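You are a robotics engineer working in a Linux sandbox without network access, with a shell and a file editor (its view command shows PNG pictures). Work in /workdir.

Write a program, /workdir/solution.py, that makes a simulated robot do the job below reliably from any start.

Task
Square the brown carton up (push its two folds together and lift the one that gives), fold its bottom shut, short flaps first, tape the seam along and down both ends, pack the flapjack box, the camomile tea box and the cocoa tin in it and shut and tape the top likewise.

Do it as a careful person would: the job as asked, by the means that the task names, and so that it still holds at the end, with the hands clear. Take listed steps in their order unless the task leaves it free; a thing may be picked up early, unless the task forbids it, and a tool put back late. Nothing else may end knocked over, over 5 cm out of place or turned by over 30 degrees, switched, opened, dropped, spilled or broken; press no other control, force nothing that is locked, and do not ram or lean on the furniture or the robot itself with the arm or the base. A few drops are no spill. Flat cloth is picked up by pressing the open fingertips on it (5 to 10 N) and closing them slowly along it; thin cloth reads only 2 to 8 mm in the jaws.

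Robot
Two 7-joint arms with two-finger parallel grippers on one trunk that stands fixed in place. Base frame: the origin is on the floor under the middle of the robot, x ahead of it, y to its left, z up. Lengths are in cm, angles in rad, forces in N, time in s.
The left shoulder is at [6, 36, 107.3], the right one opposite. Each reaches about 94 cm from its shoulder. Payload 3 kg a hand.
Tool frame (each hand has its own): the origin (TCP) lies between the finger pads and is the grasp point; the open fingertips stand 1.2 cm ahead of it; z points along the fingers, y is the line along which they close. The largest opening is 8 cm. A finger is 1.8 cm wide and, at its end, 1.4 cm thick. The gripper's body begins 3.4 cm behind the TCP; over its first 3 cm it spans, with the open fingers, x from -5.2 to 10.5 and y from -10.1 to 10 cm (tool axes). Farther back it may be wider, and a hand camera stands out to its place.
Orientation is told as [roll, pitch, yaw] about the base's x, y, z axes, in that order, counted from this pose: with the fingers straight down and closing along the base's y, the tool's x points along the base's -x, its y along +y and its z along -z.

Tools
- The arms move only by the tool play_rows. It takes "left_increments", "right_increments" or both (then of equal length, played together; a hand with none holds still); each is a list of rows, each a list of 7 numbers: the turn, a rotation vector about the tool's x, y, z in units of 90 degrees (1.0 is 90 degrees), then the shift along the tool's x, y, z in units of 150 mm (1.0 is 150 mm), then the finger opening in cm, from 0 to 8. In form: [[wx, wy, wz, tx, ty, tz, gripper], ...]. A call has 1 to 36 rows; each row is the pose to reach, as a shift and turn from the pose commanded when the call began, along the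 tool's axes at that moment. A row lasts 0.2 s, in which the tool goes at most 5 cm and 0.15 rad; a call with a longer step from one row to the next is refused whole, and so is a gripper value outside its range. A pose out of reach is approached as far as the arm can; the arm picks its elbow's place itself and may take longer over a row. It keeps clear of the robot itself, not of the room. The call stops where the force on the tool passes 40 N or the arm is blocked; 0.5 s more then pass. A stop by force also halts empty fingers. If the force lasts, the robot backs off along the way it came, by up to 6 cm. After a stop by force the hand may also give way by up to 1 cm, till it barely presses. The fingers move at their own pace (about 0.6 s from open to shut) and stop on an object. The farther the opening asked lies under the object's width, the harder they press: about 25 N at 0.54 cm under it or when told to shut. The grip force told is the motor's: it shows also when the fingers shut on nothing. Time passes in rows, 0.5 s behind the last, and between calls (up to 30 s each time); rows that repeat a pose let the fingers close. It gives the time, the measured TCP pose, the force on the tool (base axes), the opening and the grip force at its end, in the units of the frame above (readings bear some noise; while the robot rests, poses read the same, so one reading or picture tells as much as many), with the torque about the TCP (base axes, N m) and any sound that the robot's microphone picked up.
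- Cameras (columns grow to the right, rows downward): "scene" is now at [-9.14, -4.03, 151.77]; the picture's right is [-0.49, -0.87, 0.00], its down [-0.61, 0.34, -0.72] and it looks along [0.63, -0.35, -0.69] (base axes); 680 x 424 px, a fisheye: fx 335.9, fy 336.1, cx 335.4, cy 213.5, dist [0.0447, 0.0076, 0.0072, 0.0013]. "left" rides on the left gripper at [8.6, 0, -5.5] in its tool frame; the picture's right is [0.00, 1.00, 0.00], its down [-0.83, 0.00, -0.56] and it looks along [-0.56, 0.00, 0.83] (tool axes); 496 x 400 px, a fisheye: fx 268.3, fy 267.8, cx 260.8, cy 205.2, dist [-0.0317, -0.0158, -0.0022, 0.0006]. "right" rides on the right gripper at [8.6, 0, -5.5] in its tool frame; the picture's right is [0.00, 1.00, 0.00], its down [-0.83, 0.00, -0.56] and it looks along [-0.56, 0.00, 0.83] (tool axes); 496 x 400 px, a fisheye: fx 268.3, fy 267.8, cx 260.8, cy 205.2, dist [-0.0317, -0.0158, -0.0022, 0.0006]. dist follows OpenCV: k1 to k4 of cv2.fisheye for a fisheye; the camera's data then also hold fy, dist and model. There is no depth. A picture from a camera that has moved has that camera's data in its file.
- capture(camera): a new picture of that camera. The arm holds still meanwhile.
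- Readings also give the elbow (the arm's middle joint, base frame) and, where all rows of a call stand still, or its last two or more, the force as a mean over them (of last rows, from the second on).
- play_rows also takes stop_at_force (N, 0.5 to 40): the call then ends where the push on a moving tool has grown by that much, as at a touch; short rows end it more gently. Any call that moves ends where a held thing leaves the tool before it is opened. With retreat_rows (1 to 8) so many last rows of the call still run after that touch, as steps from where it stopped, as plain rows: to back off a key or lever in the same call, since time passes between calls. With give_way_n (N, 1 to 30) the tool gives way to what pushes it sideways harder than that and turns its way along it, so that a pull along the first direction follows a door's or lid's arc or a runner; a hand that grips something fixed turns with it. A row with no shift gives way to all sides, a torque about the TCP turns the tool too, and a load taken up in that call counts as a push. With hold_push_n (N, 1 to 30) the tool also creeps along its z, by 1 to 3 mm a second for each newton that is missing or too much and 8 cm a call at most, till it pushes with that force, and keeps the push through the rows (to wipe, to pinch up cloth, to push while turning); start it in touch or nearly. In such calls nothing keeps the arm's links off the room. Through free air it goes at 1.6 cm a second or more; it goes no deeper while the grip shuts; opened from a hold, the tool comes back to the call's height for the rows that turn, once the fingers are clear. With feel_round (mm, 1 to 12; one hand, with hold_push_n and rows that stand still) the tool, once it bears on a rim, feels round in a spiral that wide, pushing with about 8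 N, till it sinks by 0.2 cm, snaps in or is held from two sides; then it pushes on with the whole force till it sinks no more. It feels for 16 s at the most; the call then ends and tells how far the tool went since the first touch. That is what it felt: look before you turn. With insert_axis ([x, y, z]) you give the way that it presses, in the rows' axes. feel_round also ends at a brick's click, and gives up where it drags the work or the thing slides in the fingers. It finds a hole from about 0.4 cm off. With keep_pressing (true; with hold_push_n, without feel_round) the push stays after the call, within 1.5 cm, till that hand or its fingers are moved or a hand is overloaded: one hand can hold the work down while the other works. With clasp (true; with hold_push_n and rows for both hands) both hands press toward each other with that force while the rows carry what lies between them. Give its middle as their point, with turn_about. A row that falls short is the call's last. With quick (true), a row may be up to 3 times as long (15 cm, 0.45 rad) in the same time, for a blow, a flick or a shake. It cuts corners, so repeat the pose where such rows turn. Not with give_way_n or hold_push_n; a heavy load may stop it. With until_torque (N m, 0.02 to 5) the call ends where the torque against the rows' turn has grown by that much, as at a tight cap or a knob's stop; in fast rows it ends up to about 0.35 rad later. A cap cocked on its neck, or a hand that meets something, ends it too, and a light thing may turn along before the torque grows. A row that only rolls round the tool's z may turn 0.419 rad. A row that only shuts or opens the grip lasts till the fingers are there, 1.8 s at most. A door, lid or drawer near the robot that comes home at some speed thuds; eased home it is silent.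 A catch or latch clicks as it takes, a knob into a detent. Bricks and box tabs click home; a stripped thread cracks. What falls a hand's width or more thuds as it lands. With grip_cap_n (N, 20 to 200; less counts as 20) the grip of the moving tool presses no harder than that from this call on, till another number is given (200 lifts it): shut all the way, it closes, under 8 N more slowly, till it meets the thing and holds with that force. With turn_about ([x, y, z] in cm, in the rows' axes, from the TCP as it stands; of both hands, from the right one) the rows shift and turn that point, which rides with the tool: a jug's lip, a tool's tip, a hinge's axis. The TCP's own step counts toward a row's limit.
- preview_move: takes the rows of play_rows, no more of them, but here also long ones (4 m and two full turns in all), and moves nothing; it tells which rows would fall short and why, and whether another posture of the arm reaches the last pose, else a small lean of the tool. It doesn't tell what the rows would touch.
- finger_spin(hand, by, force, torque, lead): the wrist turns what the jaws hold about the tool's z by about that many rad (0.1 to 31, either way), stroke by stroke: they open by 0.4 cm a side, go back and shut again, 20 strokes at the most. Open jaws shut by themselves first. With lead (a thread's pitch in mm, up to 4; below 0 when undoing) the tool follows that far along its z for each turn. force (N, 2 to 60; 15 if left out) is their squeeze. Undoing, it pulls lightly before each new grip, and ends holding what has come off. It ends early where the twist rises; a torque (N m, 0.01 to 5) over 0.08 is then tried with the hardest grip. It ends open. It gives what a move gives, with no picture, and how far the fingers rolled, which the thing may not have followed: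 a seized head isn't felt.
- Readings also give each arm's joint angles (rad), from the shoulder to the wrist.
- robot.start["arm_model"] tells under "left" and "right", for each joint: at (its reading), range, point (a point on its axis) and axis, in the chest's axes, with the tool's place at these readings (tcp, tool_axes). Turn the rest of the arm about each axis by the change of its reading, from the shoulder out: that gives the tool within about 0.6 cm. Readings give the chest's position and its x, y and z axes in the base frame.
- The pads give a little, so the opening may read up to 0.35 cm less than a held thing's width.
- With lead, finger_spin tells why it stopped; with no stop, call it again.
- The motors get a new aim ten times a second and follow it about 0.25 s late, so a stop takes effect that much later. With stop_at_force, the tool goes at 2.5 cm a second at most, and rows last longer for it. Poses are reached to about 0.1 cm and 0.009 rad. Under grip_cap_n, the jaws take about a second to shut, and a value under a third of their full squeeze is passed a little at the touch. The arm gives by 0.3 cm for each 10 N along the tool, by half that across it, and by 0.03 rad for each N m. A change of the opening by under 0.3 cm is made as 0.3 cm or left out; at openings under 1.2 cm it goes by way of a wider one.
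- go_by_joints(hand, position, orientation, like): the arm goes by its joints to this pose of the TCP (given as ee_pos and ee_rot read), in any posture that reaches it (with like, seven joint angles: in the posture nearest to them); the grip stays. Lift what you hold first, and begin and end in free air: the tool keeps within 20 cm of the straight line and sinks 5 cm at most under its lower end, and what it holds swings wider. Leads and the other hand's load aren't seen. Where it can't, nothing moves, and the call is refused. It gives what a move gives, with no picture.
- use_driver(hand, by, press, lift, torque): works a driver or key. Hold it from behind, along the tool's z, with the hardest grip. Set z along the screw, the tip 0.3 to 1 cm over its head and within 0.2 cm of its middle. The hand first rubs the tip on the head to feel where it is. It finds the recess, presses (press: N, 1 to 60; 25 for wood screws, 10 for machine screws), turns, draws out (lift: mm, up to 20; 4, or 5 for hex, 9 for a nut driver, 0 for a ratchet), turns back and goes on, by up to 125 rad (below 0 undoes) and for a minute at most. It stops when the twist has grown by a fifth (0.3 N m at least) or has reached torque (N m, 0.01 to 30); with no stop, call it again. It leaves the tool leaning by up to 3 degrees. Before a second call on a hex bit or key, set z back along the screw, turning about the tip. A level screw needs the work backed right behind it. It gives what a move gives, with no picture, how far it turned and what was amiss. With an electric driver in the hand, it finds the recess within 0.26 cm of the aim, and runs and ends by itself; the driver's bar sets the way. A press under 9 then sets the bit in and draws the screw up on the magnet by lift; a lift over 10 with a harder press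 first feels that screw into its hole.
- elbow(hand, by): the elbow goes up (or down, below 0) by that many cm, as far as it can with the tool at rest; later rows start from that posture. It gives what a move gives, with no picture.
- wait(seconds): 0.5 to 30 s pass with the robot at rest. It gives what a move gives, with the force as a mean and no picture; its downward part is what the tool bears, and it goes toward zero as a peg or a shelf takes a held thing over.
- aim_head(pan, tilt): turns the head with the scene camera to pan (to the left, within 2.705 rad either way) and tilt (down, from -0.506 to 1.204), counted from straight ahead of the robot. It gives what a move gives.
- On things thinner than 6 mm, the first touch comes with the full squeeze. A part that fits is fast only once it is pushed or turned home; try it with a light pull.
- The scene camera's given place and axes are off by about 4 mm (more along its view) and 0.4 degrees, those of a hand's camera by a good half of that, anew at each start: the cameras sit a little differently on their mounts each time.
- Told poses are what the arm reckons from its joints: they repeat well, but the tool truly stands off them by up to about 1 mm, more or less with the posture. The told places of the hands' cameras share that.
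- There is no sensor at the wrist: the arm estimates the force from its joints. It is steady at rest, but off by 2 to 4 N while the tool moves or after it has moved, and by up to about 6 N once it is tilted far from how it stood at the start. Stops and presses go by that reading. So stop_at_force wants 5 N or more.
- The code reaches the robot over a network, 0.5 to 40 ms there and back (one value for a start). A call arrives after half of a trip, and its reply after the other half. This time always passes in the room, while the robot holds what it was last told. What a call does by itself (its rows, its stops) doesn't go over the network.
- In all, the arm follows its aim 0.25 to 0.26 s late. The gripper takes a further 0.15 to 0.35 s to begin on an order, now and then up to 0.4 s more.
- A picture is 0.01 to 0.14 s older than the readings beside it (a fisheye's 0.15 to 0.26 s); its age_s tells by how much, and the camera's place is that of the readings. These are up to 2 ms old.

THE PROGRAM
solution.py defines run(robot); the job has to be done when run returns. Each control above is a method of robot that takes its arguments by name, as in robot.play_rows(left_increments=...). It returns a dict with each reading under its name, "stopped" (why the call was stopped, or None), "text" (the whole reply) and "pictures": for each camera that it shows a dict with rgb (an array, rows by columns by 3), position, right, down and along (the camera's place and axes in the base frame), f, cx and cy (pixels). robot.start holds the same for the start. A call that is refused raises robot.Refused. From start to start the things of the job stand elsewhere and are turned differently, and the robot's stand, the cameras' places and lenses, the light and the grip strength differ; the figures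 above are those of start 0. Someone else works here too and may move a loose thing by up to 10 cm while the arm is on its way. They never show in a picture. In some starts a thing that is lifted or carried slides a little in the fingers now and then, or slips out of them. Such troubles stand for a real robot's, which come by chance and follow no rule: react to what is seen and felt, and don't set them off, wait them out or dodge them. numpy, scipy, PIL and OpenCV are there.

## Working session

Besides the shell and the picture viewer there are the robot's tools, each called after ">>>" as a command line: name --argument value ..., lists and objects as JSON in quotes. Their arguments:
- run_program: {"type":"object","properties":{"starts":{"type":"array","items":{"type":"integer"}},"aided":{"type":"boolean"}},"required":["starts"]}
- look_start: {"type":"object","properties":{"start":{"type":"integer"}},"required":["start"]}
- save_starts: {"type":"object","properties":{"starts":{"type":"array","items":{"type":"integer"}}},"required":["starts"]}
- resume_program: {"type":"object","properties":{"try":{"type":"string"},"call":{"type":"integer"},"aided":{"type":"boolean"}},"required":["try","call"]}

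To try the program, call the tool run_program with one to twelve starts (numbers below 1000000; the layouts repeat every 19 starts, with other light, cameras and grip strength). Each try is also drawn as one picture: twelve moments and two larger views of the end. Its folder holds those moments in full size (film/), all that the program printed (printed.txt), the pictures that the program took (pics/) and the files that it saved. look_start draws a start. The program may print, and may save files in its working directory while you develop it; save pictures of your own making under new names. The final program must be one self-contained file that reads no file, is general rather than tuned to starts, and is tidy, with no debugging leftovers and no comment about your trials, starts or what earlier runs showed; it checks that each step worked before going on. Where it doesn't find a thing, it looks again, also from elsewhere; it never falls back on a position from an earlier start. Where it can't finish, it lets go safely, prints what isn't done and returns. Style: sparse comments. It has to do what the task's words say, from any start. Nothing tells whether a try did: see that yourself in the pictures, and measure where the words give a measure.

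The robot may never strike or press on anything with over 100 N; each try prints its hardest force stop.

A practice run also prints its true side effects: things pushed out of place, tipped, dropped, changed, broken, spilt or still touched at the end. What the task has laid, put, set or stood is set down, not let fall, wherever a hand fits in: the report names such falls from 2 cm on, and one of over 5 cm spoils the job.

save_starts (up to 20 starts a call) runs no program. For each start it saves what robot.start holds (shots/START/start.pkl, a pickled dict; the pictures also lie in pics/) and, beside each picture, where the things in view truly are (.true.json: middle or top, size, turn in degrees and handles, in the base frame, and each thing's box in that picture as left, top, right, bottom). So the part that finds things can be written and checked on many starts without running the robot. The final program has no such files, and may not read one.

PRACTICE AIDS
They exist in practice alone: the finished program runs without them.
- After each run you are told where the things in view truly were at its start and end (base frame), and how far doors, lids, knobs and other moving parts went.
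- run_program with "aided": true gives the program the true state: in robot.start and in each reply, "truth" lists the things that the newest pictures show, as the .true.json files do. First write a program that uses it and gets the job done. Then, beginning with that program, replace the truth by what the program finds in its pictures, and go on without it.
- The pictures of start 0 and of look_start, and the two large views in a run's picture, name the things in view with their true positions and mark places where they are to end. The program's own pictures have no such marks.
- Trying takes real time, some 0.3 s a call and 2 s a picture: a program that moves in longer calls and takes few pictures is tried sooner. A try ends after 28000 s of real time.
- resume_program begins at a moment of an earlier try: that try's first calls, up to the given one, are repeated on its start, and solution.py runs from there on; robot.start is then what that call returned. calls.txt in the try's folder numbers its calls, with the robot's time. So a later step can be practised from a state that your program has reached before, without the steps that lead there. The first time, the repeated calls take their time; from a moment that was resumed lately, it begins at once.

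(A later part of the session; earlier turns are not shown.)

```bash
cd /workdir && sed -n 296,470p src/d_job.py
```

```text
            return (tip_at(left_fold + a * (push + shift - slack) + Z * height, leaning(-a, tilt, False), 0.9, 4.0),
                    tip_at(hinge + a * (radius * co + right_shift - push + slack) + Z * radius * si,
                           leaning(a, right_tilt, False), 0.9, 4.0))

        first = tube.skew if tube.skew > 8 else 2
        left, right = squeezing(first, 2.2)
        self.go(94, left=left + Z * 2, right=right + Z * 2)
        A.both([left], [right], step=0.5)
        self.carton = replace(tube, skew=30)
        A.both(*zip(squeezing(first)), step=0.3)
        require(A.force('left') @ a - A.force('right') @ a < -8 or first > 8, 'the fingers missed the folds')
        for angle in SQUARING[SQUARING[:, 0] > first, 0]:
            A.both(*zip(squeezing(angle)), step=1.0, turn=0.06)
        A.move('left', A.aim['left'] - a * 3 + Z * 5)

    def fold_first_flap(self, tube):
        """Holds the open tube down and folds a short bottom flap in, which keeps it square."""
        A, c, a, b = self.arms, tube.place, tube.along, tube.across
        press = tip_at(c - a * 7 + Z * 15.35, down(heading(b)), gap=6.0)
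        A.travel(left=[A.aim['left'].at(96) - a * 5, press + Z * 4 - a * 5, press + Z * 1.2])
        A.move('left', press - Z * 0.6, step=0.4)
        require(A.force('left')[2] > 7, 'the carton did not open')
        A.move('right', A.aim['right'] + Z * 3 + a * 3, step=1)

        def pushing(angle, radius, swing):
            co, si = cs(angle)
            fingers = b * cs(swing)[1] - a * cs(swing)[0]
            stand_off = BOARD + 1.4 * abs(cs(angle - swing)[1])
            point = c + a * 10.65 - b * 5.2 + Z * 10 - (b * co + a * si) * radius + (a * co - b * si) * stand_off
            return tip_at(point, frame(fingers, Z))

        start = pushing(-15, 5.5, 0)
        A.travel(right=[A.aim['right'].at(96) + a * 10, start + Z * 10 + a * 4, start])
        stroke = [pushing(*w) for w in ((10, 5.5, 0), (30, 5.5, 5), (50, 5.5, 10), (70, 5, 18), (90, 4.5, 25))]
        A.move('right', *stroke, pushing(96, 4.2, 30), step=1.0)
        A.move('left', press + Z * 3, step=0.6)
        A.move('right', *stroke[::-1], start + a * 6, step=1.5)
        self.carton = replace(tube, skew=87)

    def stand_up(self, tube):
        """Pinches a corner of the upper bottom flap and tips the tube onto its top flaps."""
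        A = self.arms
        lying = np.column_stack([tube.along, tube.across, Z])
        standing = np.column_stack([-Y, -Z, X])
        co, si = cs(tube.skew)
        middle = tube.place + tube.along * 7.5 * co + Z * (7.5 * si + 0.2)
        corner, fingers = V(8.5 + 7.5 * co, -11.5, 7.5 * si + BOARD), frame(V(-1, 1, 0), V(-1, -1, 0))
        pinch = Pose(middle + lying @ corner, lying @ fingers, 4.0)
        self.go(left=ASIDE['left'].at(110))
        self.go(right=Pose(pinch.p + tube.along * 12 + Z * 8, down(-90, 45), 4.0))
        A.travel(right=[Pose(pinch.p + tube.along * 10 - tube.across * 3, frame(-tube.along, Z)),
                        pinch - pinch.R[:, 2] * 6])
        A.move('right', pinch, step=1)
        A.grip('right', BOARD, 0.2)
        goal, ways = V(66, -10, TABLE), []
        for share in np.linspace(0, 1, 10):
            R = blend(np.eye(3), standing @ lying.T, share) @ lying
            height = 13.05 * abs(R[2, 1]) + 7.7 * abs(R[2, 2]) + 1.0 + 1.5 * share
            ways.append(Pose(at_height(middle + (goal - middle) * share, TABLE + height) + R @ corner, R @ fingers))
        self.carton = Carton(BOTTOM_UP, goal, -90)
        A.move('right', *ways, step=2, turn=0.09)
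        A.touch('right', ways[-1] - Z * 2.5, 12, 0.3)
        A.release('right', 4.0)
        A.travel(right=[A.aim['right'] - ways[-1].R[:, 2] * 7])

    def square_up(self):
        for _ in range(6):
            tube = self.slide_flat() if self.carton.skew < 8 else self.see_carton(LYING, BOTTOM_UP)
            if tube.stance == BOTTOM_UP:
                return
            if tube.skew > 72:
                self.stand_up(tube)
            else:
                self.push_folds(tube)
                self.fold_first_flap(tube)
        raise Trouble('the carton does not stand')

    def bring_to_place(self, box):
        """Turns and slides the open carton by a long flap to where both arms can work on it."""
        A = self.arms
        for _ in range(4):
            turn = wrap(SEAM_YAW - box.yaw)
            if apart(box.place, self.work) < 1.8 and abs(turn) < 3.5:
                return box
            angle = box.flaps['right']
            pinch = Pose(box.flap_point('right', angle, FLAP - 1.2, BOARD / 2),
                         rot(box.along, -angle * (abs(angle) > 5)) @ down(box.yaw), 4.0)
            self.go(left=ASIDE['left'].at(110))
            self.go(106, right=pinch - pinch.R[:, 2] * 4)
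            A.move('right', pinch, step=1.5)
            A.grip('right', BOARD, 0.2)
            ways = [Pose(box.place + (self.work - box.place) * k + rot(Z, turn * k) @ (pinch.p - box.place),
                         rot(Z, turn * k) @ pinch.R) for k in np.linspace(0, 1, 7)]
            self.carton = replace(box, place=self.work, yaw=SEAM_YAW)
            A.move('right', *[w + Z * 0.3 for w in ways], ways[-1], step=2, turn=0.1)
            A.release('right', 4.0)
            A.travel(right=[ways[-1] + Z * 6])
            box = self.see_carton(box.stance)
        raise Trouble('the carton does not stay in its place')

    # Folding

    def fold_short_flap(self, box, side):
        """Starts the flap by its edge, then bends it well in, since it springs back."""
        hand = 'right' if side == 'far' else 'left'
        out, beside = box.outward(side), box.outward(hand)
        R = leaning(beside, -8)

        def by_edge(angle, press):
            return tip_at(box.flap_point(side, angle, FLAP, 0.25) + beside * 3.3 - Z * press, R, -0.9)

        def by_face(angle, press):
            corner = 1.4 * np.clip((90 - angle) / 5, -1, 1)
            spot = box.flap_point(side, angle, 4.5 + corner) + out * corner
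            return tip_at(spot + beside * 3.3 - Z * press, R, -0.9)

        rest, high = box.flaps[side], box.rim + 13
        self.go(**{OTHER[hand]: ASIDE[OTHER[hand]].at(110)})
        if rest < 25:
            self.go(high, **{hand: by_edge(rest, -1.2)})
            self.arms.move(hand, *[by_edge(a, edge_press(a)) for a in np.linspace(rest, 92, 12)], step=0.6)
            back = ((75, 0), (55, 0), (40, -0.3), (30, -1))
            self.arms.move(hand, *[by_edge(*w) for w in back], by_face(30, -0.5), step=1.5)
        else:
            self.go(high, **{hand: by_face(min(rest, 50) - 8, -1)})
        self.arms.move(hand, *[by_face(a, 0.15) for a in (45, 55, 70, 85, 95, 108, 122)], step=0.7)
        self.arms.move(hand, *[by_face(a, 0) for a in (105, 95, 85, 70, 55)], by_face(55, -9), step=1.5)

    def bend_out(self, box, angle):
        """Bends both long flaps outward at once, so that the carton stays where it is."""
        def bending(side, angle):
            return tip_at(box.flap_point(side, angle, 6, 0), leaning(box.outward(side), 8), 0.9, 6.0)

        first = {h: np.clip(1.4 * box.flaps[h] + 5, 10, 26) for h in HANDS}
        self.go(**{h: bending(h, first[h]) + Z * 3 for h in HANDS})
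        self.arms.play({h: [bending(h, a) for a in np.linspace(first[h], angle, 7)] for h in HANDS}, step=0.8)
        self.arms.play({h: [bending(h, min(angle + k, 8)) for k in (20, 40, 60)] for h in HANDS}, step=1.0)
        return self.see_carton(box.stance)

    def fold_short_flaps(self, box):
        waiting = ['far', 'near']
        for _ in range(5):
            if max(box.long_flaps) > (4 if box.stance == UPRIGHT else 11):
                box = self.bring_to_place(self.bend_out(box, -38))
            self.fold_short_flap(box, waiting.pop(0))
            box = self.see_carton(box.stance)
            waiting = waiting or [side for side in ('far', 'near') if box.flaps[side] < 47]
            if not waiting:
                return box
        raise Trouble('a short flap does not stay folded')

    def seam_hold(self, box, press, gap=2.5):
        spot = at_height(box.place - box.along * 7.5, box.rim + BOARD - press)
        return tip_at(spot, down(box.yaw, -40), 0.9, gap)

    def press_seam(self, box):
        for press in (0.65, 0.9, 1.15):
            self.arms.move('left', self.seam_hold(box, press), step=0.3)
            if self.arms.force('left')[2] > 22:
                break
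        require(self.arms.force('left')[2] > 10, 'the long flaps are not held')

    def fold_long_flaps(self, box):
        """Folds both long flaps over the short ones by their edges; the left hand then holds the seam shut."""
        A, s, t = self.arms, box.along, box.across

        def right_at(angle, press, radius=FLAP):
            spot = box.flap_point('right', angle, radius) + s * 7 - Z * press
            return tip_at(spot, leaning(-t, 30), 0.9 * np.clip((angle - 65) / 10, 0, 1))

        def left_at(angle, press):
            return tip_at(box.flap_point('left', angle, FLAP, 0.25) - s * 7.5 - Z * press, down(box.yaw, -40), 0.9)

        def press_edge(hand, pose_at, last):
            first = box.flaps[hand]
```

```bash
cd /workdir && sed -n 470,634p src/d_job.py
```

```text
            first = box.flaps[hand]
            self.go(box.rim + 13, **{hand: pose_at(first, -1.2)})
            A.move(hand, pose_at(first, 0.4), step=0.4)
            A.move(hand, *[pose_at(a, edge_press(a)) for a in np.linspace(first, max(first, last), 8)], step=0.5)

        if box.flaps['right'] < 30:
            shorts = tip_at(at_height(box.place + t * 3.2, box.rim - 2.5), down(box.yaw - 90), gap=8.0)
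            self.go(box.rim + 13, left=shorts + Z * 8)
            A.move('left', shorts + Z * 2.5, step=1)
            A.move('left', shorts, step=0.5)
            press_edge('right', right_at, 42)
            A.move('left', shorts + Z * 4, step=0.7)
            A.travel(left=[shorts + Z * 13, shorts + Z * 15 + t * 9 - s * 4])
        else:
            press_edge('right', right_at, 42)
        A.move('right', *[right_at(max(a, box.flaps['right']), 0.3) for a in (54, 65)], step=0.6)
        press_edge('left', left_at, 55)
        A.move('right', right_at(77, 0.3, 6.4), right_at(90, 0.3, 5.4), step=0.6)
        A.move('left', left_at(70, 0.15), left_at(82, 0.1), self.seam_hold(box, 0.1, 0.0), step=0.6)
        A.move('left', self.seam_hold(box, 0.1))
        self.press_seam(box)
        A.move('right', A.aim['right'] + Z * 3, A.aim['right'] + Z * 12 - t * 12, step=2)

    # The tape gun

    def awkward(self, gun):
        """Whether the gun stands on edge, or its tail lies too near the carton or out of reach."""
        hold = self.tail_hold(gun, GUN_READY)[0]
        return (gun.on_edge or clearance('right', hold, self.carton.blocks()) < 1.5 or
                hold.p[0] > 86 or spare_reach('right', hold) < 0)

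    def see_gun(self, pose):
        """Looks at the gun from above a pose, or failing that from afar."""
        gun = None
        if pose:
            hover = pose.opened(8.0) + Z * 14
            self.go(100, right=ASIDE['right'].at(104))
            self.arms.repose('right', hover.at(100), GUN_JOINTS)
            self.arms.travel(right=[hover])
            gun = self.eyes.gun(self.view('right'))
        self.gun = gun or self.search('tape gun', self.eyes.gun, ['right'])
        return self.gun

    def plan_poke(self, start, end):
        """The easiest way for the right fingertips from one point to another, as (ease, first pose, last pose)."""
        carton, gun = self.carton.blocks(), self.gun.blocks()

        def plan(R):
            first, last = tip_at(start, R), tip_at(end, R)
            room = min(clearance('right', first, carton), clearance('right', last, carton),
                       clearance('right', first, gun) + 1, spare_reach('right', first + Z * 4),
                       spare_reach('right', last), 2)
            return min(room, 6 * room) - abs(wrap(yaw_of(R) - 20)) / 200 - R[2, 2], first, last

        return best(plan(rot(toward(side + 90), tilt) @ down(yaw)) for side in (-175, -140, -105, -70)
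                    for tilt in (0, 15, 30, 42) for yaw in range(-75, 166, 15))

    def hover(self, pose):
        require(spare_reach('right', pose) > -1, 'the tape gun is out of reach')
        self.go(100, right=pose + Z * 4 - pose.R[:, 2] * 10)
        self.arms.travel(2, right=[pose + Z * 4, pose + Z * 1.5])

    def rake_gun(self):
        """Draws a flat gun toward open table with the fingertips on its plate or handle."""
        A, gun = self.arms, self.gun
        spots = [gun.point(k, 1, 5.5) for k in (7.6, 3, 11)] if gun.tilt else [gun.point(k, 0, 4.6) for k in (-2, -8)]
        stroke = at_height(GUN_READY.point(0) + X * 4 - spots[0], 0)
        stroke = unit(stroke) * np.clip(np.linalg.norm(stroke), 6, 22)
        plans = [self.plan_poke(spot, spot + stroke) for spot in spots]
        first = (plans[0] if plans[0][0] > 0 else best(plans))[1]
        self.hover(first)
        require(A.touch('right', first - Z * 1.8), 'the fingers missed the tape gun')
        press = A.aim['right'] - Z * 0.4
        self.gun = replace(gun, place=gun.place + stroke)
        A.move('right', press, press + stroke, step=1.2)
        A.travel(right=[A.aim['right'] + Z * 10])

    def topple_gun(self):
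        """Tips a gun that stands on edge toward open table, or pushes it on if there is no room for that."""
        top = self.gun.point(7.6, 0, 10.9)
        onward = unit(at_height(GUN_READY.point(0, 4) - top, 0))

        def plan(angle):
            way, broadside = toward(self.gun.yaw + angle), abs(cs(angle)[1])
            ease, first, last = self.plan_poke(top - way * (8.5 - 3 * broadside) - Z * 2.8, top + way * 4)
            return ease + 4 * broadside + 1.5 * way @ onward, first, last

        _, first, last = best(map(plan, range(0, 360, 30)))
        self.hover(first)
        self.arms.approach('right', first)
        self.gun = None
        self.arms.move('right', last, step=0.8)
        self.arms.travel(right=[last + Z * 10])

    def tail_hold(self, gun, goal):
        turn = np.clip(wrap(goal.yaw - gun.yaw), -135, 135)
        yaws = [wrap(gun.yaw + k, MIDDLE_YAW['right']) for k in (0, 180)]
        yaw = min(yaws, key=lambda y: max(abs(y - 45), abs(y + turn - 45), 150))
        return Pose(gun.point(-6, 0, GUN_HEIGHT), down(yaw, -10 if yaw == yaws[0] else 10), 6.0), turn

    def drag_gun(self, goal):
        A, gun = self.arms, self.gun
        hold, turn = self.tail_hold(gun, goal)
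        self.go(88, right=hold + Z * 5)
        A.approach('right', hold)
        A.grip('right', 2.25, 0.4)
        ways = []
        for share in np.linspace(0, 1, 9)[1:]:
            self.gun = replace(gun, place=gun.place + (goal.place - gun.place) * share, yaw=gun.yaw + turn * share)
            ways.append(Pose(self.gun.point(-6, 0, GUN_HEIGHT), rot(Z, turn * share) @ hold.R))
        A.move('right', *ways, step=2, turn=0.1)
        A.release('right', 6.0)
        A.travel(right=[ways[-1] + Z * 8])

    def flip_gun(self):
        """Lets the gun swing down from its tail, turns it about its length and lays it down again."""
        A, gun = self.arms, self.gun

        def raised(angle, spin, lift=0.0):
            co, si = cs(angle)
            return Pose(gun.point(19.4 - 28.7 * co, 0, 28.7 * si + 2.6 * co + lift),
                        down(gun.yaw, -30) @ rot(Z, -spin))

        hold = raised(0, 0).opened(5.0)
        A.travel(right=[hold + Z * 5])
        A.approach('right', hold)
        A.grip('right', 2.25, 0.4, force=20)
        A.move('right', *[raised(a, 0) for a in range(10, 61, 10)], raised(60, 0, 4), step=2.5)
        A.move('right', *[raised(60, spin, 4) for spin in (60, 120, 180)])
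        A.move('right', *[raised(a, 180) for a in range(60, -1, -10)], step=2)
        A.release('right', 5.0)
        self.gun = Gun(gun.place, gun.yaw)
        A.travel(right=[A.aim['right'] + Z * 10])

    def bring_gun(self, goal):
        for _ in range(14):
            gun = self.gun or self.see_gun(None)
            ready = gun.lies_at(GUN_READY)
            pose = gun_raised(gun, 0) if ready else self.tail_hold(gun, goal)[0]
            gun = self.see_gun(None if self.awkward(gun) else pose)
            self.gun_home = self.gun_home or gun
            target = GUN_READY if gun.tilt else goal
            if gun.on_edge:
                self.topple_gun()
            elif self.awkward(gun):
                self.rake_gun()
            elif not gun.lies_at(target):
                self.drag_gun(target)
            elif ready and gun.tilt:
                self.flip_gun()
            elif ready or target is self.gun_home:
                return gun
        raise Trouble('the tape gun does not come to its place')

    def take_gun(self):
        A, gun = self.arms, self.bring_gun(GUN_READY)
        hold = gun_raised(gun, 0).opened(6.0)
        A.travel(right=[hold + Z * 4])
        A.approach('right', hold)
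        A.grip('right', 2.25, 0.4)
        self.gun = None
        A.move('right', *[gun_raised(gun, a) for a in (5, 15, 25, 35, 45, 55)], step=2, turn=0.1)

    def lay_gun_down(self, headroom):
        """Takes the gun away over the carton, so that it stays above the table, and lays it down nose first."""
```

```bash
cd /workdir && cat runs/085_start76/log.txt | cut -c1-260 | head -70
```

```text
== 0 look round 0
  5 table_edges 0.00 [52.2 49.6]  | true [52.2 49.6] 
  5 flat_carton 1.36 lying (73.7,-19.4) -97.6 sk2   | true None 
  5 gun 1.26 (73.2,-58.2) 17.8   | true (72.8,-57.9) 17.0  
  5 item 0.72 coco (63.9,2.8) 0 h5.6  | true coco (64.2,3.4) -133 h5.6 
  5 item 0.71 flap (78.6,4.7) 88 h4.2  | true flap (78.9,4.9) 88 h4.2 
  5 item 0.88 camo (89.7,18.6) 161 h4.8  | true camo (89.8,18.7) 162 h4.8 
== 1 clear the table 5
  9 item 0.79 flap (78.7,5.0) 87 h4.2  | true flap (78.9,4.9) 88 h4.2 
    grip left 4.62 16.7
    set down -0.03 off 6 [0.7 0.7 1.6]
  20 item 0.93 coco (64.0,3.2) 0 h5.6  | true coco (64.2,3.4) -133 h5.6 
    grip left 5.37 17.0
    set down -0.11 off 6 [-1.4 -0.7  2.4]
  31 item 1.26 camo (89.8,18.6) 162 h4.8  | true camo (89.8,18.7) 162 h4.8 
    grip left 5.07 19.5
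    set down -0.12 off 6 [0.3 1.8 1.8]
== 2 square the carton up 39
  42 flat_carton 1.31 lying (73.8,-19.4) -98.0 sk2   | true lying (73.9,-19.0) -99.0 sk2  
  49 flat_carton 1.32 lying (66.4,-10.5) -98.2 sk2   | true lying (66.5,-10.1) -98.0 sk2  
  56 flat_carton 1.32 lying (65.9,-10.1) -93.8 sk2   | true lying (66.1,-9.7) -94.0 sk2  
  81 carton 0.62 None  | true lying (67.6,-8.8) -88.0 sk86  5s
  84 carton 0.84 None  | true lying (67.6,-8.8) -88.0 sk86  17s
  87 carton 0.81 None  | true lying (67.6,-8.8) -88.0 sk86  15s
  90 carton 0.78 None  | true lying (67.6,-8.8) -88.0 sk86  14s
  93 carton 0.73 None  | true lying (67.6,-8.8) -88.0 sk86  14s
  96 carton 0.77 None  | true lying (67.6,-8.8) -88.0 sk86  14s
  at 96 Trouble ['attempt:1690', 'square_up:1130', 'see_carton:878', 'search:873'] [-0.4 -1.2  0.3] [-0.2 -0.3  0.2] 8.01 8.01 [ 56.   36.  109.9] [ 72.  -23.9 110. ]
Trouble: the carton is not to be seen
  103 carton 0.64 None  | true lying (67.6,-8.8) -88.0 sk86  5s
  106 carton 0.86 lying (67.5,-9.2) -88.1 sk87   | true lying (67.6,-8.8) -88.0 sk86  14s
    grip right 0.3 42.1
  119 carton 0.56 None  | true bottom up (66.2,-9.6) -90.0 sk85 r0 l-2 n0 f52 5s
  122 carton 0.71 None  | true bottom up (66.2,-9.6) -90.0 sk85 r0 l-2 n0 f52 16s
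  125 carton 0.65 None  | true bottom up (66.2,-9.6) -90.0 sk85 r0 l-2 n0 f52 16s
  128 carton 0.61 None  | true bottom up (66.2,-9.6) -90.0 sk85 r0 l-2 n0 f52 14s
  131 carton 0.71 None  | true bottom up (66.2,-9.6) -90.0 sk85 r0 l-2 n0 f52 15s
  134 carton 0.62 None  | true bottom up (66.2,-9.6) -90.0 sk85 r0 l-2 n0 f52 15s
  at 134 Trouble ['attempt:1690', 'square_up:1130', 'see_carton:878', 'search:873'] [ 0.3 -0.1  0.5] [-0.2  0.5  0.5] 8.01 8.01 [ 55.9  35.9 110. ] [ 71.9 -23.9 110. ]
Trouble: the carton is not to be seen
  142 carton 0.58 None  | true bottom up (66.2,-9.6) -90.0 sk85 r0 l-2 n0 f52 4s
  145 carton 0.70 None  | true bottom up (66.2,-9.6) -90.0 sk85 r0 l-2 n0 f52 15s
  148 carton 0.65 None  | true bottom up (66.2,-9.6) -90.0 sk85 r0 l-2 n0 f52 15s
  151 carton 0.61 None  | true bottom up (66.2,-9.6) -90.0 sk85 r0 l-2 n0 f52 15s
  154 carton 0.67 None  | true bottom up (66.2,-9.6) -90.0 sk85 r0 l-2 n0 f52 16s
  157 carton 0.60 None  | true bottom up (66.2,-9.6) -90.0 sk85 r0 l-2 n0 f52 16s
  at 157 Trouble ['attempt:1690', 'square_up:1130', 'see_carton:878', 'search:873'] [-0.5 -1.4 -0.2] [0.8 1.4 0.3] 8.01 8.01 [ 55.9  36.  109.9] [ 72.  -23.9 109.9]
Trouble: the carton is not to be seen
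  164 carton 1.22 bottom up (66.2,-9.3) -90.0 sk82 r-2 l-2 f51 n8  | true bottom up (66.2,-9.6) -90.0 sk85 r0 l-2 n0 f52 5s
== 3 shut and tape the bottom 164
  168 carton 0.52 None  | true bottom up (66.2,-9.6) -90.0 sk85 r0 l-2 n0 f52 3s
  171 carton 0.70 None  | true bottom up (66.2,-9.6) -90.0 sk85 r0 l-2 n0 f52 7s
  174 carton 0.63 None  | true bottom up (66.2,-9.6) -90.0 sk85 r0 l-2 n0 f52 7s
  177 carton 0.58 None  | true bottom up (66.2,-9.6) -90.0 sk85 r0 l-2 n0 f52 7s
  180 carton 0.68 None  | true bottom up (66.2,-9.6) -90.0 sk85 r0 l-2 n0 f52 6s
  183 carton 0.63 None  | true bottom up (66.2,-9.6) -90.0 sk85 r0 l-2 n0 f52 7s
  at 183 Trouble ['attempt:1690', '<lambda>:1699', 'seal:1520', 'see_carton:878', 'search:873'] [-0.2 -2.3  0.9] [0.6 1.4 0.5] 8.01 8.01 [ 56.   36.  109.9] [ 72.  -24.  109.9]
Trouble: the carton is not to be seen
  190 carton 1.23 bottom up (66.0,-9.3) -90.0 sk82 r0 l-3 f54 n8  | true bottom up (66.2,-9.6) -90.0 sk85 r0 l-2 n0 f52 4s
    grip right 0.3 42.1
  201 carton 1.18 bottom up (62.4,-3.0) -29.6 sk86 r2 l2 f54 n2  | true bottom up (62.4,-3.2) -28.0 sk84 r-0 l-4 n0 f52 4s
  209 carton 1.14 bottom up (62.4,-2.7) -31.4 sk89 r0 l4 f88 n2  | true bottom up (62.4,-2.9) -30.0 sk87 r-0 l-1 n0 f96 4s
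  219 carton 1.16 bottom up (63.3,-2.3) -30.2 sk89 r-2 l4 f58 n93  | true bottom up (63.3,-2.6) -29.0 sk87 r-1 l-1 n93 f56 5s
  241 carton 1.18 bottom up (64.9,-2.2) -36.4 sk88 r93 l93 f93 n75  | true bottom up (64.8,-2.6) -35.0 sk88 r90 l90 n90 f90 3s
  246 gun 1.24 (73.2,-58.1) 16.9   | true (72.8,-57.9) 17.0  
    grip right 2.19 41.7
  257 gun 1.14 (65.8,-43.8) -99.8   | true (66.4,-43.7) -100.0  
    grip right 2.19 42.3
  264 gun_sits_well 1.14 True  
    14.0,-5.0,-70 d0.01,-0.01 F-2,-3 T0.02 w2.19 L21 
```

```bash
cd /workdir && cat src/c_see.py
```

```text
FINE = ((0.35, 2, 3.0), (0.17, 1.1, 1.2), (0.12, 0.9, 0.3), (0.04, 0.25, 0.3))


def grid(*axes):
    return np.stack(np.meshgrid(*axes, indexing='ij'), -1).reshape(-1, len(axes))


def around(middle, reach, step):
    return middle + np.arange(-round(reach / step), round(reach / step) + 1) * step


def within(values, low, high, soft):
    """1 well inside a range and -1 well outside it."""
    return np.clip(np.minimum(values - low, high - values) / soft, -1, 1)


def best(fits):
    return max(fits, key=lambda fit: fit[0])


class View:
    """A fisheye picture, with its colours taken relative to the table's grey, and its edges."""

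    def __init__(self, picture, arms):
        self.picture, self.position = picture, V(*picture['position'])
        self.axes = np.column_stack([picture[k] for k in ('right', 'down', 'along')])
        rgb = cv2.GaussianBlur(picture['rgb'].astype(np.float32), (0, 0), 0.7)
        self.seen = self.uncovered(rgb, arms)
        logs = np.log(rgb + 8)
        table = grid(np.arange(54, 96), np.arange(-70, 31), [TABLE])
        greys = self.sample(logs, table)[0][self.sample(self.seen, table)[0] > 0.9]
        greys = greys[np.ptp(greys, axis=1) < 0.28]
        logs -= np.median(greys if len(greys) > 30 else logs[self.seen > 0], axis=0)
        self.light = logs[..., 1]
        self.red, self.blue = logs[..., 0] - self.light, logs[..., 2] - self.light
        dx, dy = (cv2.Sobel(np.log(rgb + 25), -1, *order, scale=1 / 8) for order in ((1, 0), (0, 1)))
        tensor = np.dstack([(dx * dx - dy * dy).sum(2), 2 * (dx * dy).sum(2), (dx * dx + dy * dy).sum(2)])
        self.edges = {}
        for blur, faint in ((0.3, 0.004), (1.2, 0.0015), (3.0, 0.0008)):
            smooth = cv2.GaussianBlur(tensor, (0, 0), blur)
            bearing = smooth[..., :2] / (smooth[..., 2:] + faint)
            self.edges[blur] = np.dstack([bearing * self.seen[..., None], self.seen])
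        self.colours = {name: layer * self.seen for name, layer in self.classify(tensor[..., 2]).items()}

    def classify(self, slope):
        red, blue, light = self.red, self.blue, self.light
        grey = within(np.hypot(red, blue), -1, 0.13, 0.05)
        busy = within(np.sqrt(cv2.GaussianBlur(slope, (0, 0), 1.5)), 0.05, 9, 0.02)
        bare = np.minimum.reduce([grey, -busy, within(light, -9, 0.3, 0.08)])
        board = np.minimum(within(red, 0.1, 0.65, 0.05), within(blue, -0.95, -0.16, 0.08))
        yellow = np.minimum(within(blue, -9, -0.3, 0.15), within(red / np.maximum(-blue, 0.1), 0.02, 0.36, 0.08))
        orange = np.minimum(within(red, 0.3, 0.6, 0.04), within(blue, -1.1, -0.42, 0.08))
        printed = np.clip(np.minimum(-bare, np.maximum(-board, yellow)), -1, 0.3)
        return {'board': board, 'clear': -board, 'bare': bare, 'lid': np.minimum(grey, np.maximum(busy, -0.3)),
                'orange': np.maximum(orange, np.minimum(within(red - blue, 0.2, 9, 0.05), 0)),
                'red': within(red, 0.58, 9, 0.1), 'steel': grey * 0.5,
                TIN: np.maximum(printed, within(np.minimum(red, blue), 0.04, 9, 0.04)),
                FLAPJACK: np.maximum(printed, within(red, -9, -0.13, 0.06)),
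                TEA: np.maximum(printed, np.minimum(yellow, within(red, 0, 0.33, 0.05)))}

    def pixels(self, points):
        x, y, z = np.moveaxis((points - self.position) @ self.axes, -1, 0).astype(np.float32)
        radius, camera = np.hypot(x, y) + 1e-6, self.picture
        angle = np.minimum(np.arctan2(radius, z), 1.5)
        scale = angle * np.polyval([*camera['dist'][::-1], 1], angle * angle) / radius
        return np.stack([camera['f'] * x * scale + camera['cx'],
                         camera['fy'] * y * scale + camera['cy']], -1).astype(np.float32)

    def sample(self, layer, points):
        pixels = self.pixels(points)
        if not pixels.size:
            return np.zeros(np.atleast_2d(pixels[..., 0]).shape + layer.shape[2:])
        return cv2.remap(layer, pixels.reshape(-1, *pixels.shape[-2:]), None, cv2.INTER_LINEAR)

    def uncovered(self, rgb, arms):
        """Marks the pixels that show neither the hands nor the lens's rim."""
        dark = (cv2.blur(rgb.max(2), (5, 5)) < 12).astype(np.uint8)
        _, parts = cv2.connectedComponents(dark)
        corners = parts[[0, 0, -1, -1], [0, -1, 0, -1]]
        seen = (~np.isin(parts, corners[corners > 0])).astype(np.float32)
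        for hand in HANDS:
            pose, half = arms.measured(hand), arms.width(hand) / 2
            boxes = [((-2, 2), (k, k + 4.1), (-9, -3.3)) for k in np.linspace(-10.2, 6.1, 5)]
            for side in (1, -1):
                boxes += [((-1, 1), (side * (half - 0.1), side * (half + 1.6)), (-0.8, 1.3)),
                          ((-1.1, 1.1), (side * (half + 0.3), side * (half + 2.7)), (-3.4, -0.8))]
            if np.linalg.norm(pose.p - self.position) > 12:
                boxes += [((-5, 5), (-5, 5), (-28, -5)), ((3, 10.5), (-1.5, 1.5), (-12, -4.5))]
            for box in boxes:
                points = pose.p + grid(*(np.linspace(*span, 3) for span in box)) @ pose.R.T
                if ((points - self.position) @ self.axes[:, 2]).min() > 0:
                    cv2.fillConvexPoly(seen, cv2.convexHull(self.pixels(points).astype(np.int32)), 0)
        return cv2.erode(seen, np.ones((5, 5)))


class Shape:
    """Sample points on a thing's faces and edges, in its own frame."""

    def __init__(self, spacing):
        self.spacing, self.faces, self.spots, self.edges = spacing, [], {}, []

    def steps(self, side, spacing):
        count = max(1, round(np.linalg.norm(side) / spacing))
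        return (np.arange(count) + 0.5) / count

    def edge(self, start, side):
        self.edges += [(start + side * k, unit(side)) for k in self.steps(side, self.spacing / 2)]

    def line(self, points):
        for p, q in zip(points, points[1:]):
            self.edge(p, q - p)

    def paint(self, colour, corner, u, v):
        shares = grid(self.steps(u, self.spacing), self.steps(v, self.spacing))
        self.spots.setdefault(colour, []).extend(corner + shares @ np.array([u, v]))

    def face(self, colour, corner, u, v, edges='bt'):
        """A parallelogram with some of its bottom, top, left and right edges."""
        self.faces.append((corner, np.linalg.inv(np.array([u, v, unit(np.cross(u, v))]))))
        if colour:
            self.paint(colour, corner, u, v)
        for name in edges:
            self.edge(*{'b': (corner, u), 't': (corner + v, u), 'l': (corner, v), 'r': (corner + u, v)}[name])

    def walls(self, colour, outline, side, edges='btl'):
        for p, q in zip(outline, np.roll(outline, -1, 0)):
            self.face(colour, p, q - p, side, edges)

    def box(self, colour, corner, u, v, w):
        self.walls(colour, [corner, corner + u, corner + u + v, corner + v], w)
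        self.face(colour, corner + w, u, v, '')

    def ring(self, middle, radius):
        return [middle + toward(a) * radius for a in range(0, 360, 20)]

    def drum(self, colour, lid, foot, radius, height):
        self.walls(colour, self.ring(foot, radius), Z * height, 'bt')
        for end in (foot, foot + Z * height):
            for angle in (0, 45, 90, 135):
                u, v = toward(angle) * radius * 0.92, toward(angle + 90) * radius * 0.38
                self.face(None, end - u - v, 2 * u, 2 * v, '')
            self.paint(lid, end - V(0.6, 0.6, 0) * radius, X * 1.2 * radius, Y * 1.2 * radius)

    def apron(self, colour, outline):
        """The table round a footprint."""
        for p, q in zip(outline, np.roll(outline, -1, 0)):
            out = np.cross(unit(q - p), Z)
            self.paint(colour, p + out * 0.5, q - p, out * self.spacing)

    def finish(self, R=np.eye(3), shift=0.0):
        corners, inverses = map(np.array, zip(*self.faces))
        self.corners, self.inverses = corners @ R.T + shift, R @ inverses
        self.edges = np.array(self.edges) @ R.T
        self.edges[:, 0] += shift
        self.spots = {colour: np.array(points) @ R.T + shift for colour, points in self.spots.items()}
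        return self

    def visible(self, points, eye):
        start = (points[None] - self.corners[:, None]) @ self.inverses
        rays = eye - points
        rays = (rays / np.linalg.norm(rays, axis=1, keepdims=True)) @ self.inverses
        travel = -start[..., 2] / np.where(np.abs(rays[..., 2]) < 1e-6, 1e-6, rays[..., 2])
        hits = start[..., :2] + rays[..., :2] * travel[..., None]
        return ~((travel > 0.05) & (np.abs(hits - 0.5) < 0.5).all(-1)).any(0)

    def evidence(self, views, places, yaw, blur, from_above=False):
        """For each place, how well each edge sample and each face sample agrees with the pictures."""
        R, middle = rot(Z, yaw), places.mean(0)
        edges, colours = [np.zeros((len(places), 1))], [np.zeros((len(places), 1))]
        for view in views:
            eye = Z * 999 if from_above else (view.position - middle) @ R
            points, tangents = np.moveaxis(self.edges[self.visible(self.edges[:, 0], eye)] @ R.T, 1, 0)
            run = view.pixels(middle + points + tangents * 0.3) - view.pixels(middle + points)
            double = 2 * np.arctan2(run[:, 0], -run[:, 1])
            found = view.sample(view.edges[blur], places[:, None] + points)
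            edges.append(found[..., 0] * np.cos(double) + found[..., 1] * np.sin(double) - 0.2 * found[..., 2])
            for colour, spots in self.spots.items():
                spots = spots[self.visible(spots, eye)]
                colours.append(view.sample(view.colours[colour], places[:, None] + spots @ R.T))
        return np.hstack(edges), np.hstack(colours)

    def scores(self, views, places, yaw, blur, from_above=False):
        edges, colours = self.evidence(views, places, yaw, blur, from_above)
        return edges.mean(1) + colours.mean(1)

    def polish(self, views, place, yaw, rounds, turning=True):
        """Searches ever closer round a pose; a round is (step, turn, blur)."""
        for step, turn, blur in rounds:
            places = grid(around(place[0], 5 * step, step), around(place[1], 5 * step, step), [place[2]])
            yaws = around(yaw, 5 * turn, turn) if turning else [yaw]
            scores = np.array([self.scores(views, places, y, blur) for y in yaws])
            i, j = np.unravel_index(scores.argmax(), scores.shape)
            place, yaw = places[j], yaws[i]
        return scores.max(), place, yaw

    def locate(self, views, places, yaws, tries, rounds=FINE):
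        """The best pose, as (score, place, yaw), that grows out of one of the likeliest places."""
        if not len(places):
            return -1, None, None
        scores = np.array([self.scores(views, places, y, 3.0, np.ptp(places, axis=0).max() > 25) for y in yaws])
        fits = []
        for _ in range(tries):
            i, j = np.unravel_index(scores.argmax(), scores.shape)
            fits.append(self.polish(views, places[j], yaws[i], rounds, len(yaws) > 1))
            scores[:, np.linalg.norm(places - places[j], axis=1) < 3] = -9
        return best(fits)


def rectangle(corner, u, v):
    return [corner, corner + u, corner + u + v, corner + v]


def item_shape(name, size, ground):
    shape, (length, width, height) = Shape(1.0), size
    if size == TOPPLED_TIN:
        shape.drum(TIN, 'steel', -Z * width / 2, height / 2, width)
        return shape.finish(rot(X, 90), Z * height / 2)
    if name == TIN:
        shape.drum(TIN, 'clear' if ground == 'board' else 'steel', V(0, 0, 0), width / 2, height)
        shape.line(shape.ring(Z * height, 2.0))
        shape.spots['lid'] = shape.ring(Z * height, 2.45)
        outline = shape.ring(V(0, 0, 0), width / 2 + 0.7)
    else:
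        outline = rectangle(V(-length / 2, -width / 2, 0), X * length, Y * width)
        shape.box(name, outline[0], X * length, Y * width, Z * height)
    shape.apron(ground, outline)
    return shape.finish()


def gun_shape(tilt, rise):
    shape, roll = Shape(1.0), V(7.6, 2.45, -2.4)
    shape.box('red', V(-11.1, -1.1, -1.5), X * 12.3, Y * 2.2, Z * 3.0)
    shape.face('red', V(-11.1, -1.1, -1.5), X * 12.3, Y * 2.2, '')
    shape.drum('orange', 'red', roll, 5.3, 4.8)
    for end in (roll, roll + Z * 4.8):
        shape.spots['orange'] += shape.ring(end, 4.5)
        shape.line(shape.ring(end, 3.7))
    if tilt:
        plate = V((0.35, 3.7, -2.7), (10.9, 3.7, -2.7), (19.1, -3.5, -2.7), (11, -3, -2.7), (0.35, -1.8, -2.7))
        shape.face('steel', plate[0], plate[1] - plate[0], -Y * 6.2, '')
        shape.face('steel', plate[1], (plate[2] - plate[1]) * 0.6, -Y * 2.8, '')
        shape.line([*plate, plate[0]])
    R = rot(Y, -rise) @ rot(X, tilt)
    middle = V(7.6, 2.45 * cs(tilt)[0], {0: 2.9, 180: 2.8, 90: 5.9, -90: 5.3}[tilt])
    return shape.finish(R, middle - R @ V(7.6, 2.45, 0))


def carton_shape(carton):
    shape, (co, si) = Shape(2.0), cs(carton.skew)
    length = X * 2 * (HALF_LENGTH + BOARD)
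    if carton.stance == LYING:
        corner, depth = V(-HALF_LENGTH - BOARD, -WALL / 2 - FLAP, 0), Y * (WALL + 2 * FLAP)
        side = V(15 * co, 0, 15 * si + 2 * BOARD)
        if carton.skew < 5:
            shape.face('board', corner + V(BOARD, 0, 0.8), X * 37, depth, 'btlr')
            shape.apron('clear', rectangle(corner, X * 37.7, depth))
        else:
            shape.walls('board', rectangle(corner, length, side), depth)
            shape.apron('clear', rectangle(corner, length, depth))
        return shape.finish()
    side = V(15 * co * (1 if carton.stance == BOTTOM_UP else -1), 15 * si + 2 * BOARD, 0)
    outline, height = rectangle(-(length + side) / 2, length, side), Z * (carton.rim - TABLE)
    shape.walls('board', outline, height)
    shape.apron('clear', outline)
    for name, p, q in zip(('right', 'far', 'left', 'near'), outline, np.roll(outline, -1, 0)):
        if name in carton.flaps:
            (co, si), way = cs(carton.flaps[name]), unit(q - p)
            inward = np.cross(Z, way)
            hinge = p + height + way * BOARD + inward * BOARD * (1 - co) + Z * BOARD * (si - (name not in HANDS))
            shape.face('board', hinge, q - p - way * 2 * BOARD, (Z * co + inward * si) * FLAP, 'tlr')
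    if carton.taped:
        shape.face(None, height + V(-HALF_LENGTH, -TAPE / 2, BOARD + 0.1), X * 2 * HALF_LENGTH, Y * TAPE)
    return shape.finish()


class Eyes:
    """Finds the things in pictures by fitting their known shapes to edges and colours."""

    def likely_places(self, view, colours, height):
        places = grid(np.arange(42, 104), np.arange(-80, 56), [TABLE])
        rays = places - view.position
        places = places[np.hypot(rays[:, 0], rays[:, 1]) < -1.6 * rays[:, 2]]
        spread = cv2.dilate(np.maximum.reduce([view.colours[c] for c in colours]), np.ones((7, 7)))
        return places[view.sample(spread, places + Z * height)[0] > 0.6]

    def table_edges(self, views):
        """The x of the table's front edge and the y of its left one."""
        view = views[0]
        xs, ys = np.arange(42, 59, 0.2), np.arange(28, 60, 0.2)
        light = np.median(view.sample(view.light, grid(xs, np.arange(-10, 28), [TABLE]).reshape(len(xs), -1, 3)), 1)
        front = xs[2 + np.argmax(light[4:] - light[:-4])]
        light = np.median(view.sample(view.light, grid(np.arange(57, 85), ys, [TABLE]).reshape(-1, len(ys), 3)), 0)
        return front, ys[3 + np.argmax(light[:-4] - light[4:] > 0.15)]

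    def fit_item(self, view, name, size, places, ground):
        upright_tin = size == SIZES[TIN]
        yaws, tries = ([0], 6) if upright_tin else (range(0, 180, 12), 3)
        score, place, yaw = item_shape(name, size, ground).locate([view], places, yaws, tries)
        if score < 0.45:
            return -1, None
        lid = place + grid(around(0, size[0] / 2, 0.3), around(0, size[1] / 2, 0.3), [size[2]]) @ rot(Z, yaw).T
        coloured = upright_tin or (view.sample(view.colours[name], lid) > 0.4).mean() > 0.06
        if not coloured or view.sample(view.seen, lid).mean() < 0.6:
            return -1, None
        return score, Block(place, yaw, size, name)

    def best_item(self, view, name, places, ground):
        sizes = [SIZES[name]] + [TOPPLED_TIN] * (name == TIN)
        return best(self.fit_item(view, name, size, places, ground) for size in sizes)[1]

    def item(self, view, name):
        colours = (TIN, 'lid') if name == TIN else (name,)
        return self.best_item(view, name, self.likely_places(view, colours, 5), 'bare')

    def packed(self, view, name, carton):
        """The item's pose if it is in the carton; one that lies askew is given the carton's middle."""
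        for floor in (5.3, 0.5) if name == FLAPJACK else (0.5,):
            places = carton.place + grid(around(0, 9, 1), around(0, 5, 1), [floor]) @ rot(Z, carton.yaw).T
            item = self.best_item(view, name, places, 'board')
            if item:
                return item
        inside = carton.place + grid(around(0, 10.5, 0.25), around(0, 7, 0.25), [7]) @ rot(Z, carton.yaw).T
        layer = np.maximum(view.colours[name], view.colours['steel'] * 2 * (name == TIN))
        coloured = inside[view.sample(layer, inside)[0] > 0.7]
        if len(coloured) > {TIN: 130, TEA: 200, FLAPJACK: 50}[name]:
            return Block(at_height(np.median(coloured, 0), TABLE + 0.5), carton.yaw + 90, SIZES[name], name)
        return None

    def gun(self, view):
        fits = []
        for tilt, rise in GUN_STANCES:
            places = self.likely_places(view, ['red'], 18 if rise < 0 else 4.4)
            fits.append((*gun_shape(tilt, rise).locate([view], places, range(-180, 180, 10), 2), tilt, rise))
            if fits[-1][0] > 1.0:
                break
        score, place, yaw, tilt, rise = best(fits)
        distinct = score > 0.5 and sum(fit[0] > score - 0.3 for fit in fits) == 1
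        return Gun(place, wrap(yaw), tilt, rise) if distinct or score > 0.7 else None

    def gun_sits_well(self, view, hand):
        """Whether the handle reaches as far past the hand's camera as it does in a sound hold."""
        handle = grid(np.arange(4, 9.1, 0.5), [-0.5, 0, 0.5], [-1.5]) @ (hand.R @ rot(Y, -GUN_PITCH)).T
        return (view.sample(view.red, hand.p + handle)[0].reshape(-1, 3).max(1) > 0.25).all()

    def flat_carton(self, views):
        places = grid(np.arange(50, 92, 1.5), np.arange(-45, 15, 1.5), [TABLE])
        score, place, yaw = carton_shape(Carton(LYING, None, 0, 2)).locate(views, places, range(-160, -19, 6), 2)
        return Carton(LYING, place, yaw, 2) if score > 1.1 else None

    def carton(self, views, guess, stances, spread=1):
        places = grid(around(guess.place[0], 12 * spread, 1.5), around(guess.place[1], 12 * spread, 1.5), [TABLE])
        fits = []
        for stance in stances:
            starts = []
            for skew in (2, 25, 45, 65, 87) if stance == LYING else (87,):
                shape = carton_shape(Carton(stance, None, 0, skew))
                score, place, yaw = shape.locate(views, places, around(guess.yaw, 42 * spread, 7), 1, FINE[:1])
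                starts.append((score, Carton(stance, place, yaw, skew)))
            fits.append(self.refine(views, best(starts)[1]))
        score, box = best(fits)
        return box if score > 0.85 else None

    def refine(self, views, box):
        """Fits the flaps, the skew and the pose in turn."""
        for step, rounds in ((3, FINE[:2]), (1.5, FINE[1:])):
            if box.stance != LYING:
                for side in ('right', 'left', 'far', 'near'):
                    box = self.likeliest(views, [replace(box, flaps={**box.flaps, side: a}, taped=False)
                                                 for a in np.arange(-72, 94, step)])
                box = self.likeliest(views, [box, replace(box, flaps=dict.fromkeys(box.flaps, 90), taped=True)])
            box = self.likeliest(views, [replace(box, skew=a) for a in around(box.skew, 4 * step, step / 2) if a > 0])
            score, box.place, box.yaw = carton_shape(box).polish(views, box.place, box.yaw, rounds)
        return score, box

    def untaped(self, views, carton):
        """How many cm of the seam and of its two ends show no tape."""
        s, t, top = carton.along, carton.across, at_height(carton.place, carton.rim + BOARD)
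        spots = [(top + s * k, Z) for k in range(-10, 11)]
        spots += [(top + s * end * 11.35 - Z * k, s * end) for end in (1, -1) for k in (1.5, 2.5, 3.5)]

        def covered(view, spot, normal):
            row = spot + V(-5, -1, 1, 5)[:, None] * t
            tint = view.sample(view.red - view.blue, row)[0]
            in_sight = unit(view.position - spot) @ normal > 0.12 and view.sample(view.seen, row).min() > 0.5
            return in_sight and tint[1:3].min() - tint[::3].mean() > 0.08

        return sum(not any(covered(view, *spot) for view in views) for spot in spots)

    def likeliest(self, views, boxes):
        def support(box):
            edges, colours = carton_shape(box).evidence(views, box.place[None], box.yaw, 1.2)
            return edges.sum() + np.minimum(colours, 0).sum()

        return max(boxes, key=support)
```

```bash
cd /workdir && cat dev/pv.py && cat dev/v.py && ls runs/085_start76 | head -20 && ls runs/085_start76/*.pkl | wc -l; sed -n 70,200p runs/085_start76/log.txt | grep -v "^    " | cut -c1-200
```

```text
import sys,glob,pickle,os,time,json; sys.path.insert(0,'/workdir/dev')
from v import loadp,find,tile
R_=lambda f: open('/workdir/src/'+f).read()
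exec(R_('a_base.py')+R_('b_things.py')+R_('c_see.py'))
TRUTH=False
exec(R_('z_dev.py').split('class Counting')[0].replace('def print(','def _print(')); exec('def brief'+R_('z_dev.py').split('def brief')[1].split('def logged')[0])
class FA(Arms):
    def __init__(self,r): self.reply=r
def mk(f):
    p=loadp(f); v=View(p,FA(p['reply'])); v.pic=p; v.file=f; return v
def files(pat): return sorted(glob.glob('/workdir/runs/'+pat))
TE=TrueEyes()
EY=Eyes()
def draw(v,shape,place,yaw,im=None,col=(0,255,0)):
    im=v.pic['rgb'].copy() if im is None else im; R=rot(Z,yaw); P=shape.edges[:,0]; P=P[shape.visible(P,(v.position-place)@R)]
    for x,y in v.pixels(place+P@R.T): cv2.circle(im,(int(x*16),int(y*16)),10,col,-1,cv2.LINE_AA,4)
    return im
def up(im): return np.ascontiguousarray(im[::-1,::-1])
def truth_at(v):
    return v
import sys, glob, pickle, os, cv2, numpy as np
from PIL import Image, ImageDraw
def loadp(f):
    p=pickle.load(open(f,'rb'))
    if 'rgb' in p: p['rgb']=cv2.imdecode(p['rgb'],1)
    else:
        d=os.path.dirname(f); A=sorted(glob.glob(d+'/*.pkl')); B=[b for b in sorted(glob.glob(d+'/pics/*.png')) if not os.path.basename(b).startswith('000')]
        p['rgb']=np.array(Image.open(B[A.index(f)]).convert('RGB'))
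    return p
def find(run,n): return glob.glob(f'/workdir/runs/{run}*/{int(n):03d}_*.pkl')[0]
def tile(ims,cols,sc=1.0,out='/tmp/a.png',labels=None):
    ims=[Image.fromarray(i).resize((int(i.shape[1]*sc),int(i.shape[0]*sc)),Image.LANCZOS) for i in ims]
    w=max(i.width for i in ims); h=max(i.height for i in ims)
    M=Image.new('RGB',(w*cols,h*((len(ims)+cols-1)//cols)))
    for k,im in enumerate(ims):
        if labels: ImageDraw.Draw(im).text((3,3),labels[k],fill=(255,255,0))
        M.paste(im,((k%cols)*w,(k//cols)*h))
    M.save(out)
if __name__=='__main__':
    if os.path.exists('/tmp/a.png'): os.remove('/tmp/a.png')
    ims=[];L=[]
    for a in sys.argv[3:]:
        if ':' in a: run,a=a.split(':')
        if a[0]=='f': im=np.array(Image.open(glob.glob(f'/workdir/runs/{run}*/film/{int(a[1:]):02d}_*')[0]).convert('RGB')); im=cv2.resize(im,(496,im.shape[0]*496//im.shape[1]),interpolation=cv2.INTER_AREA)
        else:
            p=loadp(find(run,a)); im=p['rgb'][24:,100:596] if p['camera']=='scene' else p['rgb'][::-1,::-1]
        ims.append(np.ascontiguousarray(im)); L.append(run+':'+a)
    tile(ims,int(sys.argv[1]),float(sys.argv[2]),labels=L)
004_left.pkl
005_right.pkl
009_left.pkl
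020_left.pkl
031_left.pkl
042_right.pkl
049_right.pkl
056_right.pkl
080_left.pkl
081_right.pkl
084_left.pkl
087_right.pkl
090_left.pkl
093_right.pkl
096_left.pkl
097_scene.pkl
102_left.pkl
103_right.pkl
106_left.pkl
118_left.pkl
98
  308 carton 1.12 bottom up (65.0,-2.6) -35.5 sk88 r90 l90 f90 n90 TAPED  | true bottom up (65.1,-2.7) -34.0 sk87 r90 l90 n90 f90 3s
  308 untaped 1.12 0  
  308 untaped 1.12 0  
  308 untaped 1.12 0  
== 4 turn the carton over 308
  312 carton 1.12 bottom up (65.0,-2.6) -35.8 sk89 r90 l90 f90 n90 TAPED  | true bottom up (65.1,-2.7) -34.0 sk87 r90 l90 n90 f90 3s
== 5 open its top 322
  326 carton 1.18 upright (61.9,-2.7) -29.4 sk86 r2 l4 f-2 n0  | true upright (61.8,-2.9) -28.0 sk87 r-1 l1 n1 f-0 
  333 carton 1.20 upright (61.8,-2.7) -29.8 sk87 r-58 l-54 f2 n0  | true upright (61.7,-2.7) -29.0 sk87 r-59 l-57 n1 f-0 3s
== 6 pack the three things 333
  337 carton 1.19 upright (61.8,-2.5) -28.7 sk89 r-58 l-56 f3 n2  | true upright (61.7,-2.7) -29.0 sk87 r-59 l-57 n1 f-0 4s
  341 item 0.77 coco (68.5,32.8) 0 h5.6  | true coco (68.7,33.1) -163 h5.6 
  344 item 0.77 coco (68.9,32.9) 0 h5.6  | true coco (68.7,33.1) -163 h5.6 
  356 packed 0.58 coco (55.8,2.4) 0 h5.6  
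  360 carton 1.15 upright (61.7,-2.9) -29.2 sk89 r-56 l-56 f3 n3  | true upright (61.7,-2.7) -29.0 sk87 r-59 l-57 n1 f-0 3s
  364 item 0.89 camo (59.1,33.1) 91 h4.8  | true camo (59.3,33.1) 91 h4.8 
  376 packed 1.18 camo (61.8,-3.0) 60 h4.8  
  381 carton 1.13 upright (61.8,-2.4) -28.9 sk88 r-57 l-54 f2 n4  | true upright (61.7,-2.7) -29.0 sk87 r-59 l-57 n1 f-0 3s
  385 item 0.87 flap (78.0,33.0) 91 h4.2  | true flap (78.3,32.9) 91 h4.2 
  397 packed 1.08 flap (61.7,-2.5) 62 h4.2  
== 7 raise the top flaps 397
  401 carton 1.02 upright (61.8,-2.4) -28.7 sk89 r-58 l-54 f4 n2  | true upright (61.7,-2.7) -29.0 sk87 r-59 l-57 n1 f-0 3s
  408 carton 1.04 upright (62.2,-2.7) -32.6 sk86 r-6 l-6 f0 n-2  | true upright (62.1,-2.9) -31.0 sk87 r-7 l-9 n1 f-0 3s
== 8 shut and tape the top 408
  412 carton 1.02 upright (62.1,-2.7) -32.1 sk87 r-6 l-6 f6 n2  | true upright (62.1,-2.9) -31.0 sk87 r-7 l-9 n1 f-0 3s
  423 carton 1.04 upright (62.3,-3.0) -29.8 sk86 r-6 l-6 f0 n2  | true upright (62.2,-3.1) -28.0 sk87 r-7 l-9 n1 f-0 3s
  433 carton 1.04 upright (62.4,-2.6) -28.6 sk86 r-6 l-6 f58 n6  | true upright (62.3,-2.7) -27.0 sk87 r-7 l-9 n1 f56 3s
  443 carton 1.04 upright (63.2,-3.3) -26.2 sk86 r-4 l-6 f60 n60  | true upright (63.2,-3.5) -25.0 sk87 r-7 l-9 n59 f56 3s
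  465 carton 1.19 upright (63.6,-2.7) -27.9 sk86 r93 l93 f92 n90  | true upright (63.4,-3.3) -28.0 sk87 r90 l90 n90 f90 
  470 gun 1.16 (65.9,-44.0) -99.8   | true (66.5,-43.8) -100.0  
  477 gun_sits_well 1.16 True  
  523 carton 1.10 upright (63.3,-3.2) -27.7 sk87 r90 l90 f90 n90 TAPED  | true upright (63.5,-3.3) -28.0 sk87 r90 l90 n90 f90 3s
  523 untaped 1.10 1  
  526 untaped 1.10 0  
  526 untaped 1.10 0  
== 9 put the tape gun back 526
  532 gun 1.15 (65.7,-44.1) -100.0   | true (66.3,-43.9) -100.0  
  543 gun 1.24 (73.5,-58.1) 17.3   | true (72.9,-57.9) 17.0  
DONE 544
```

```bash
cd /workdir && python dev/v.py 4 0.8 085_start76:80 81 118 119 163 164 167 168
```

```text
(no output)
```

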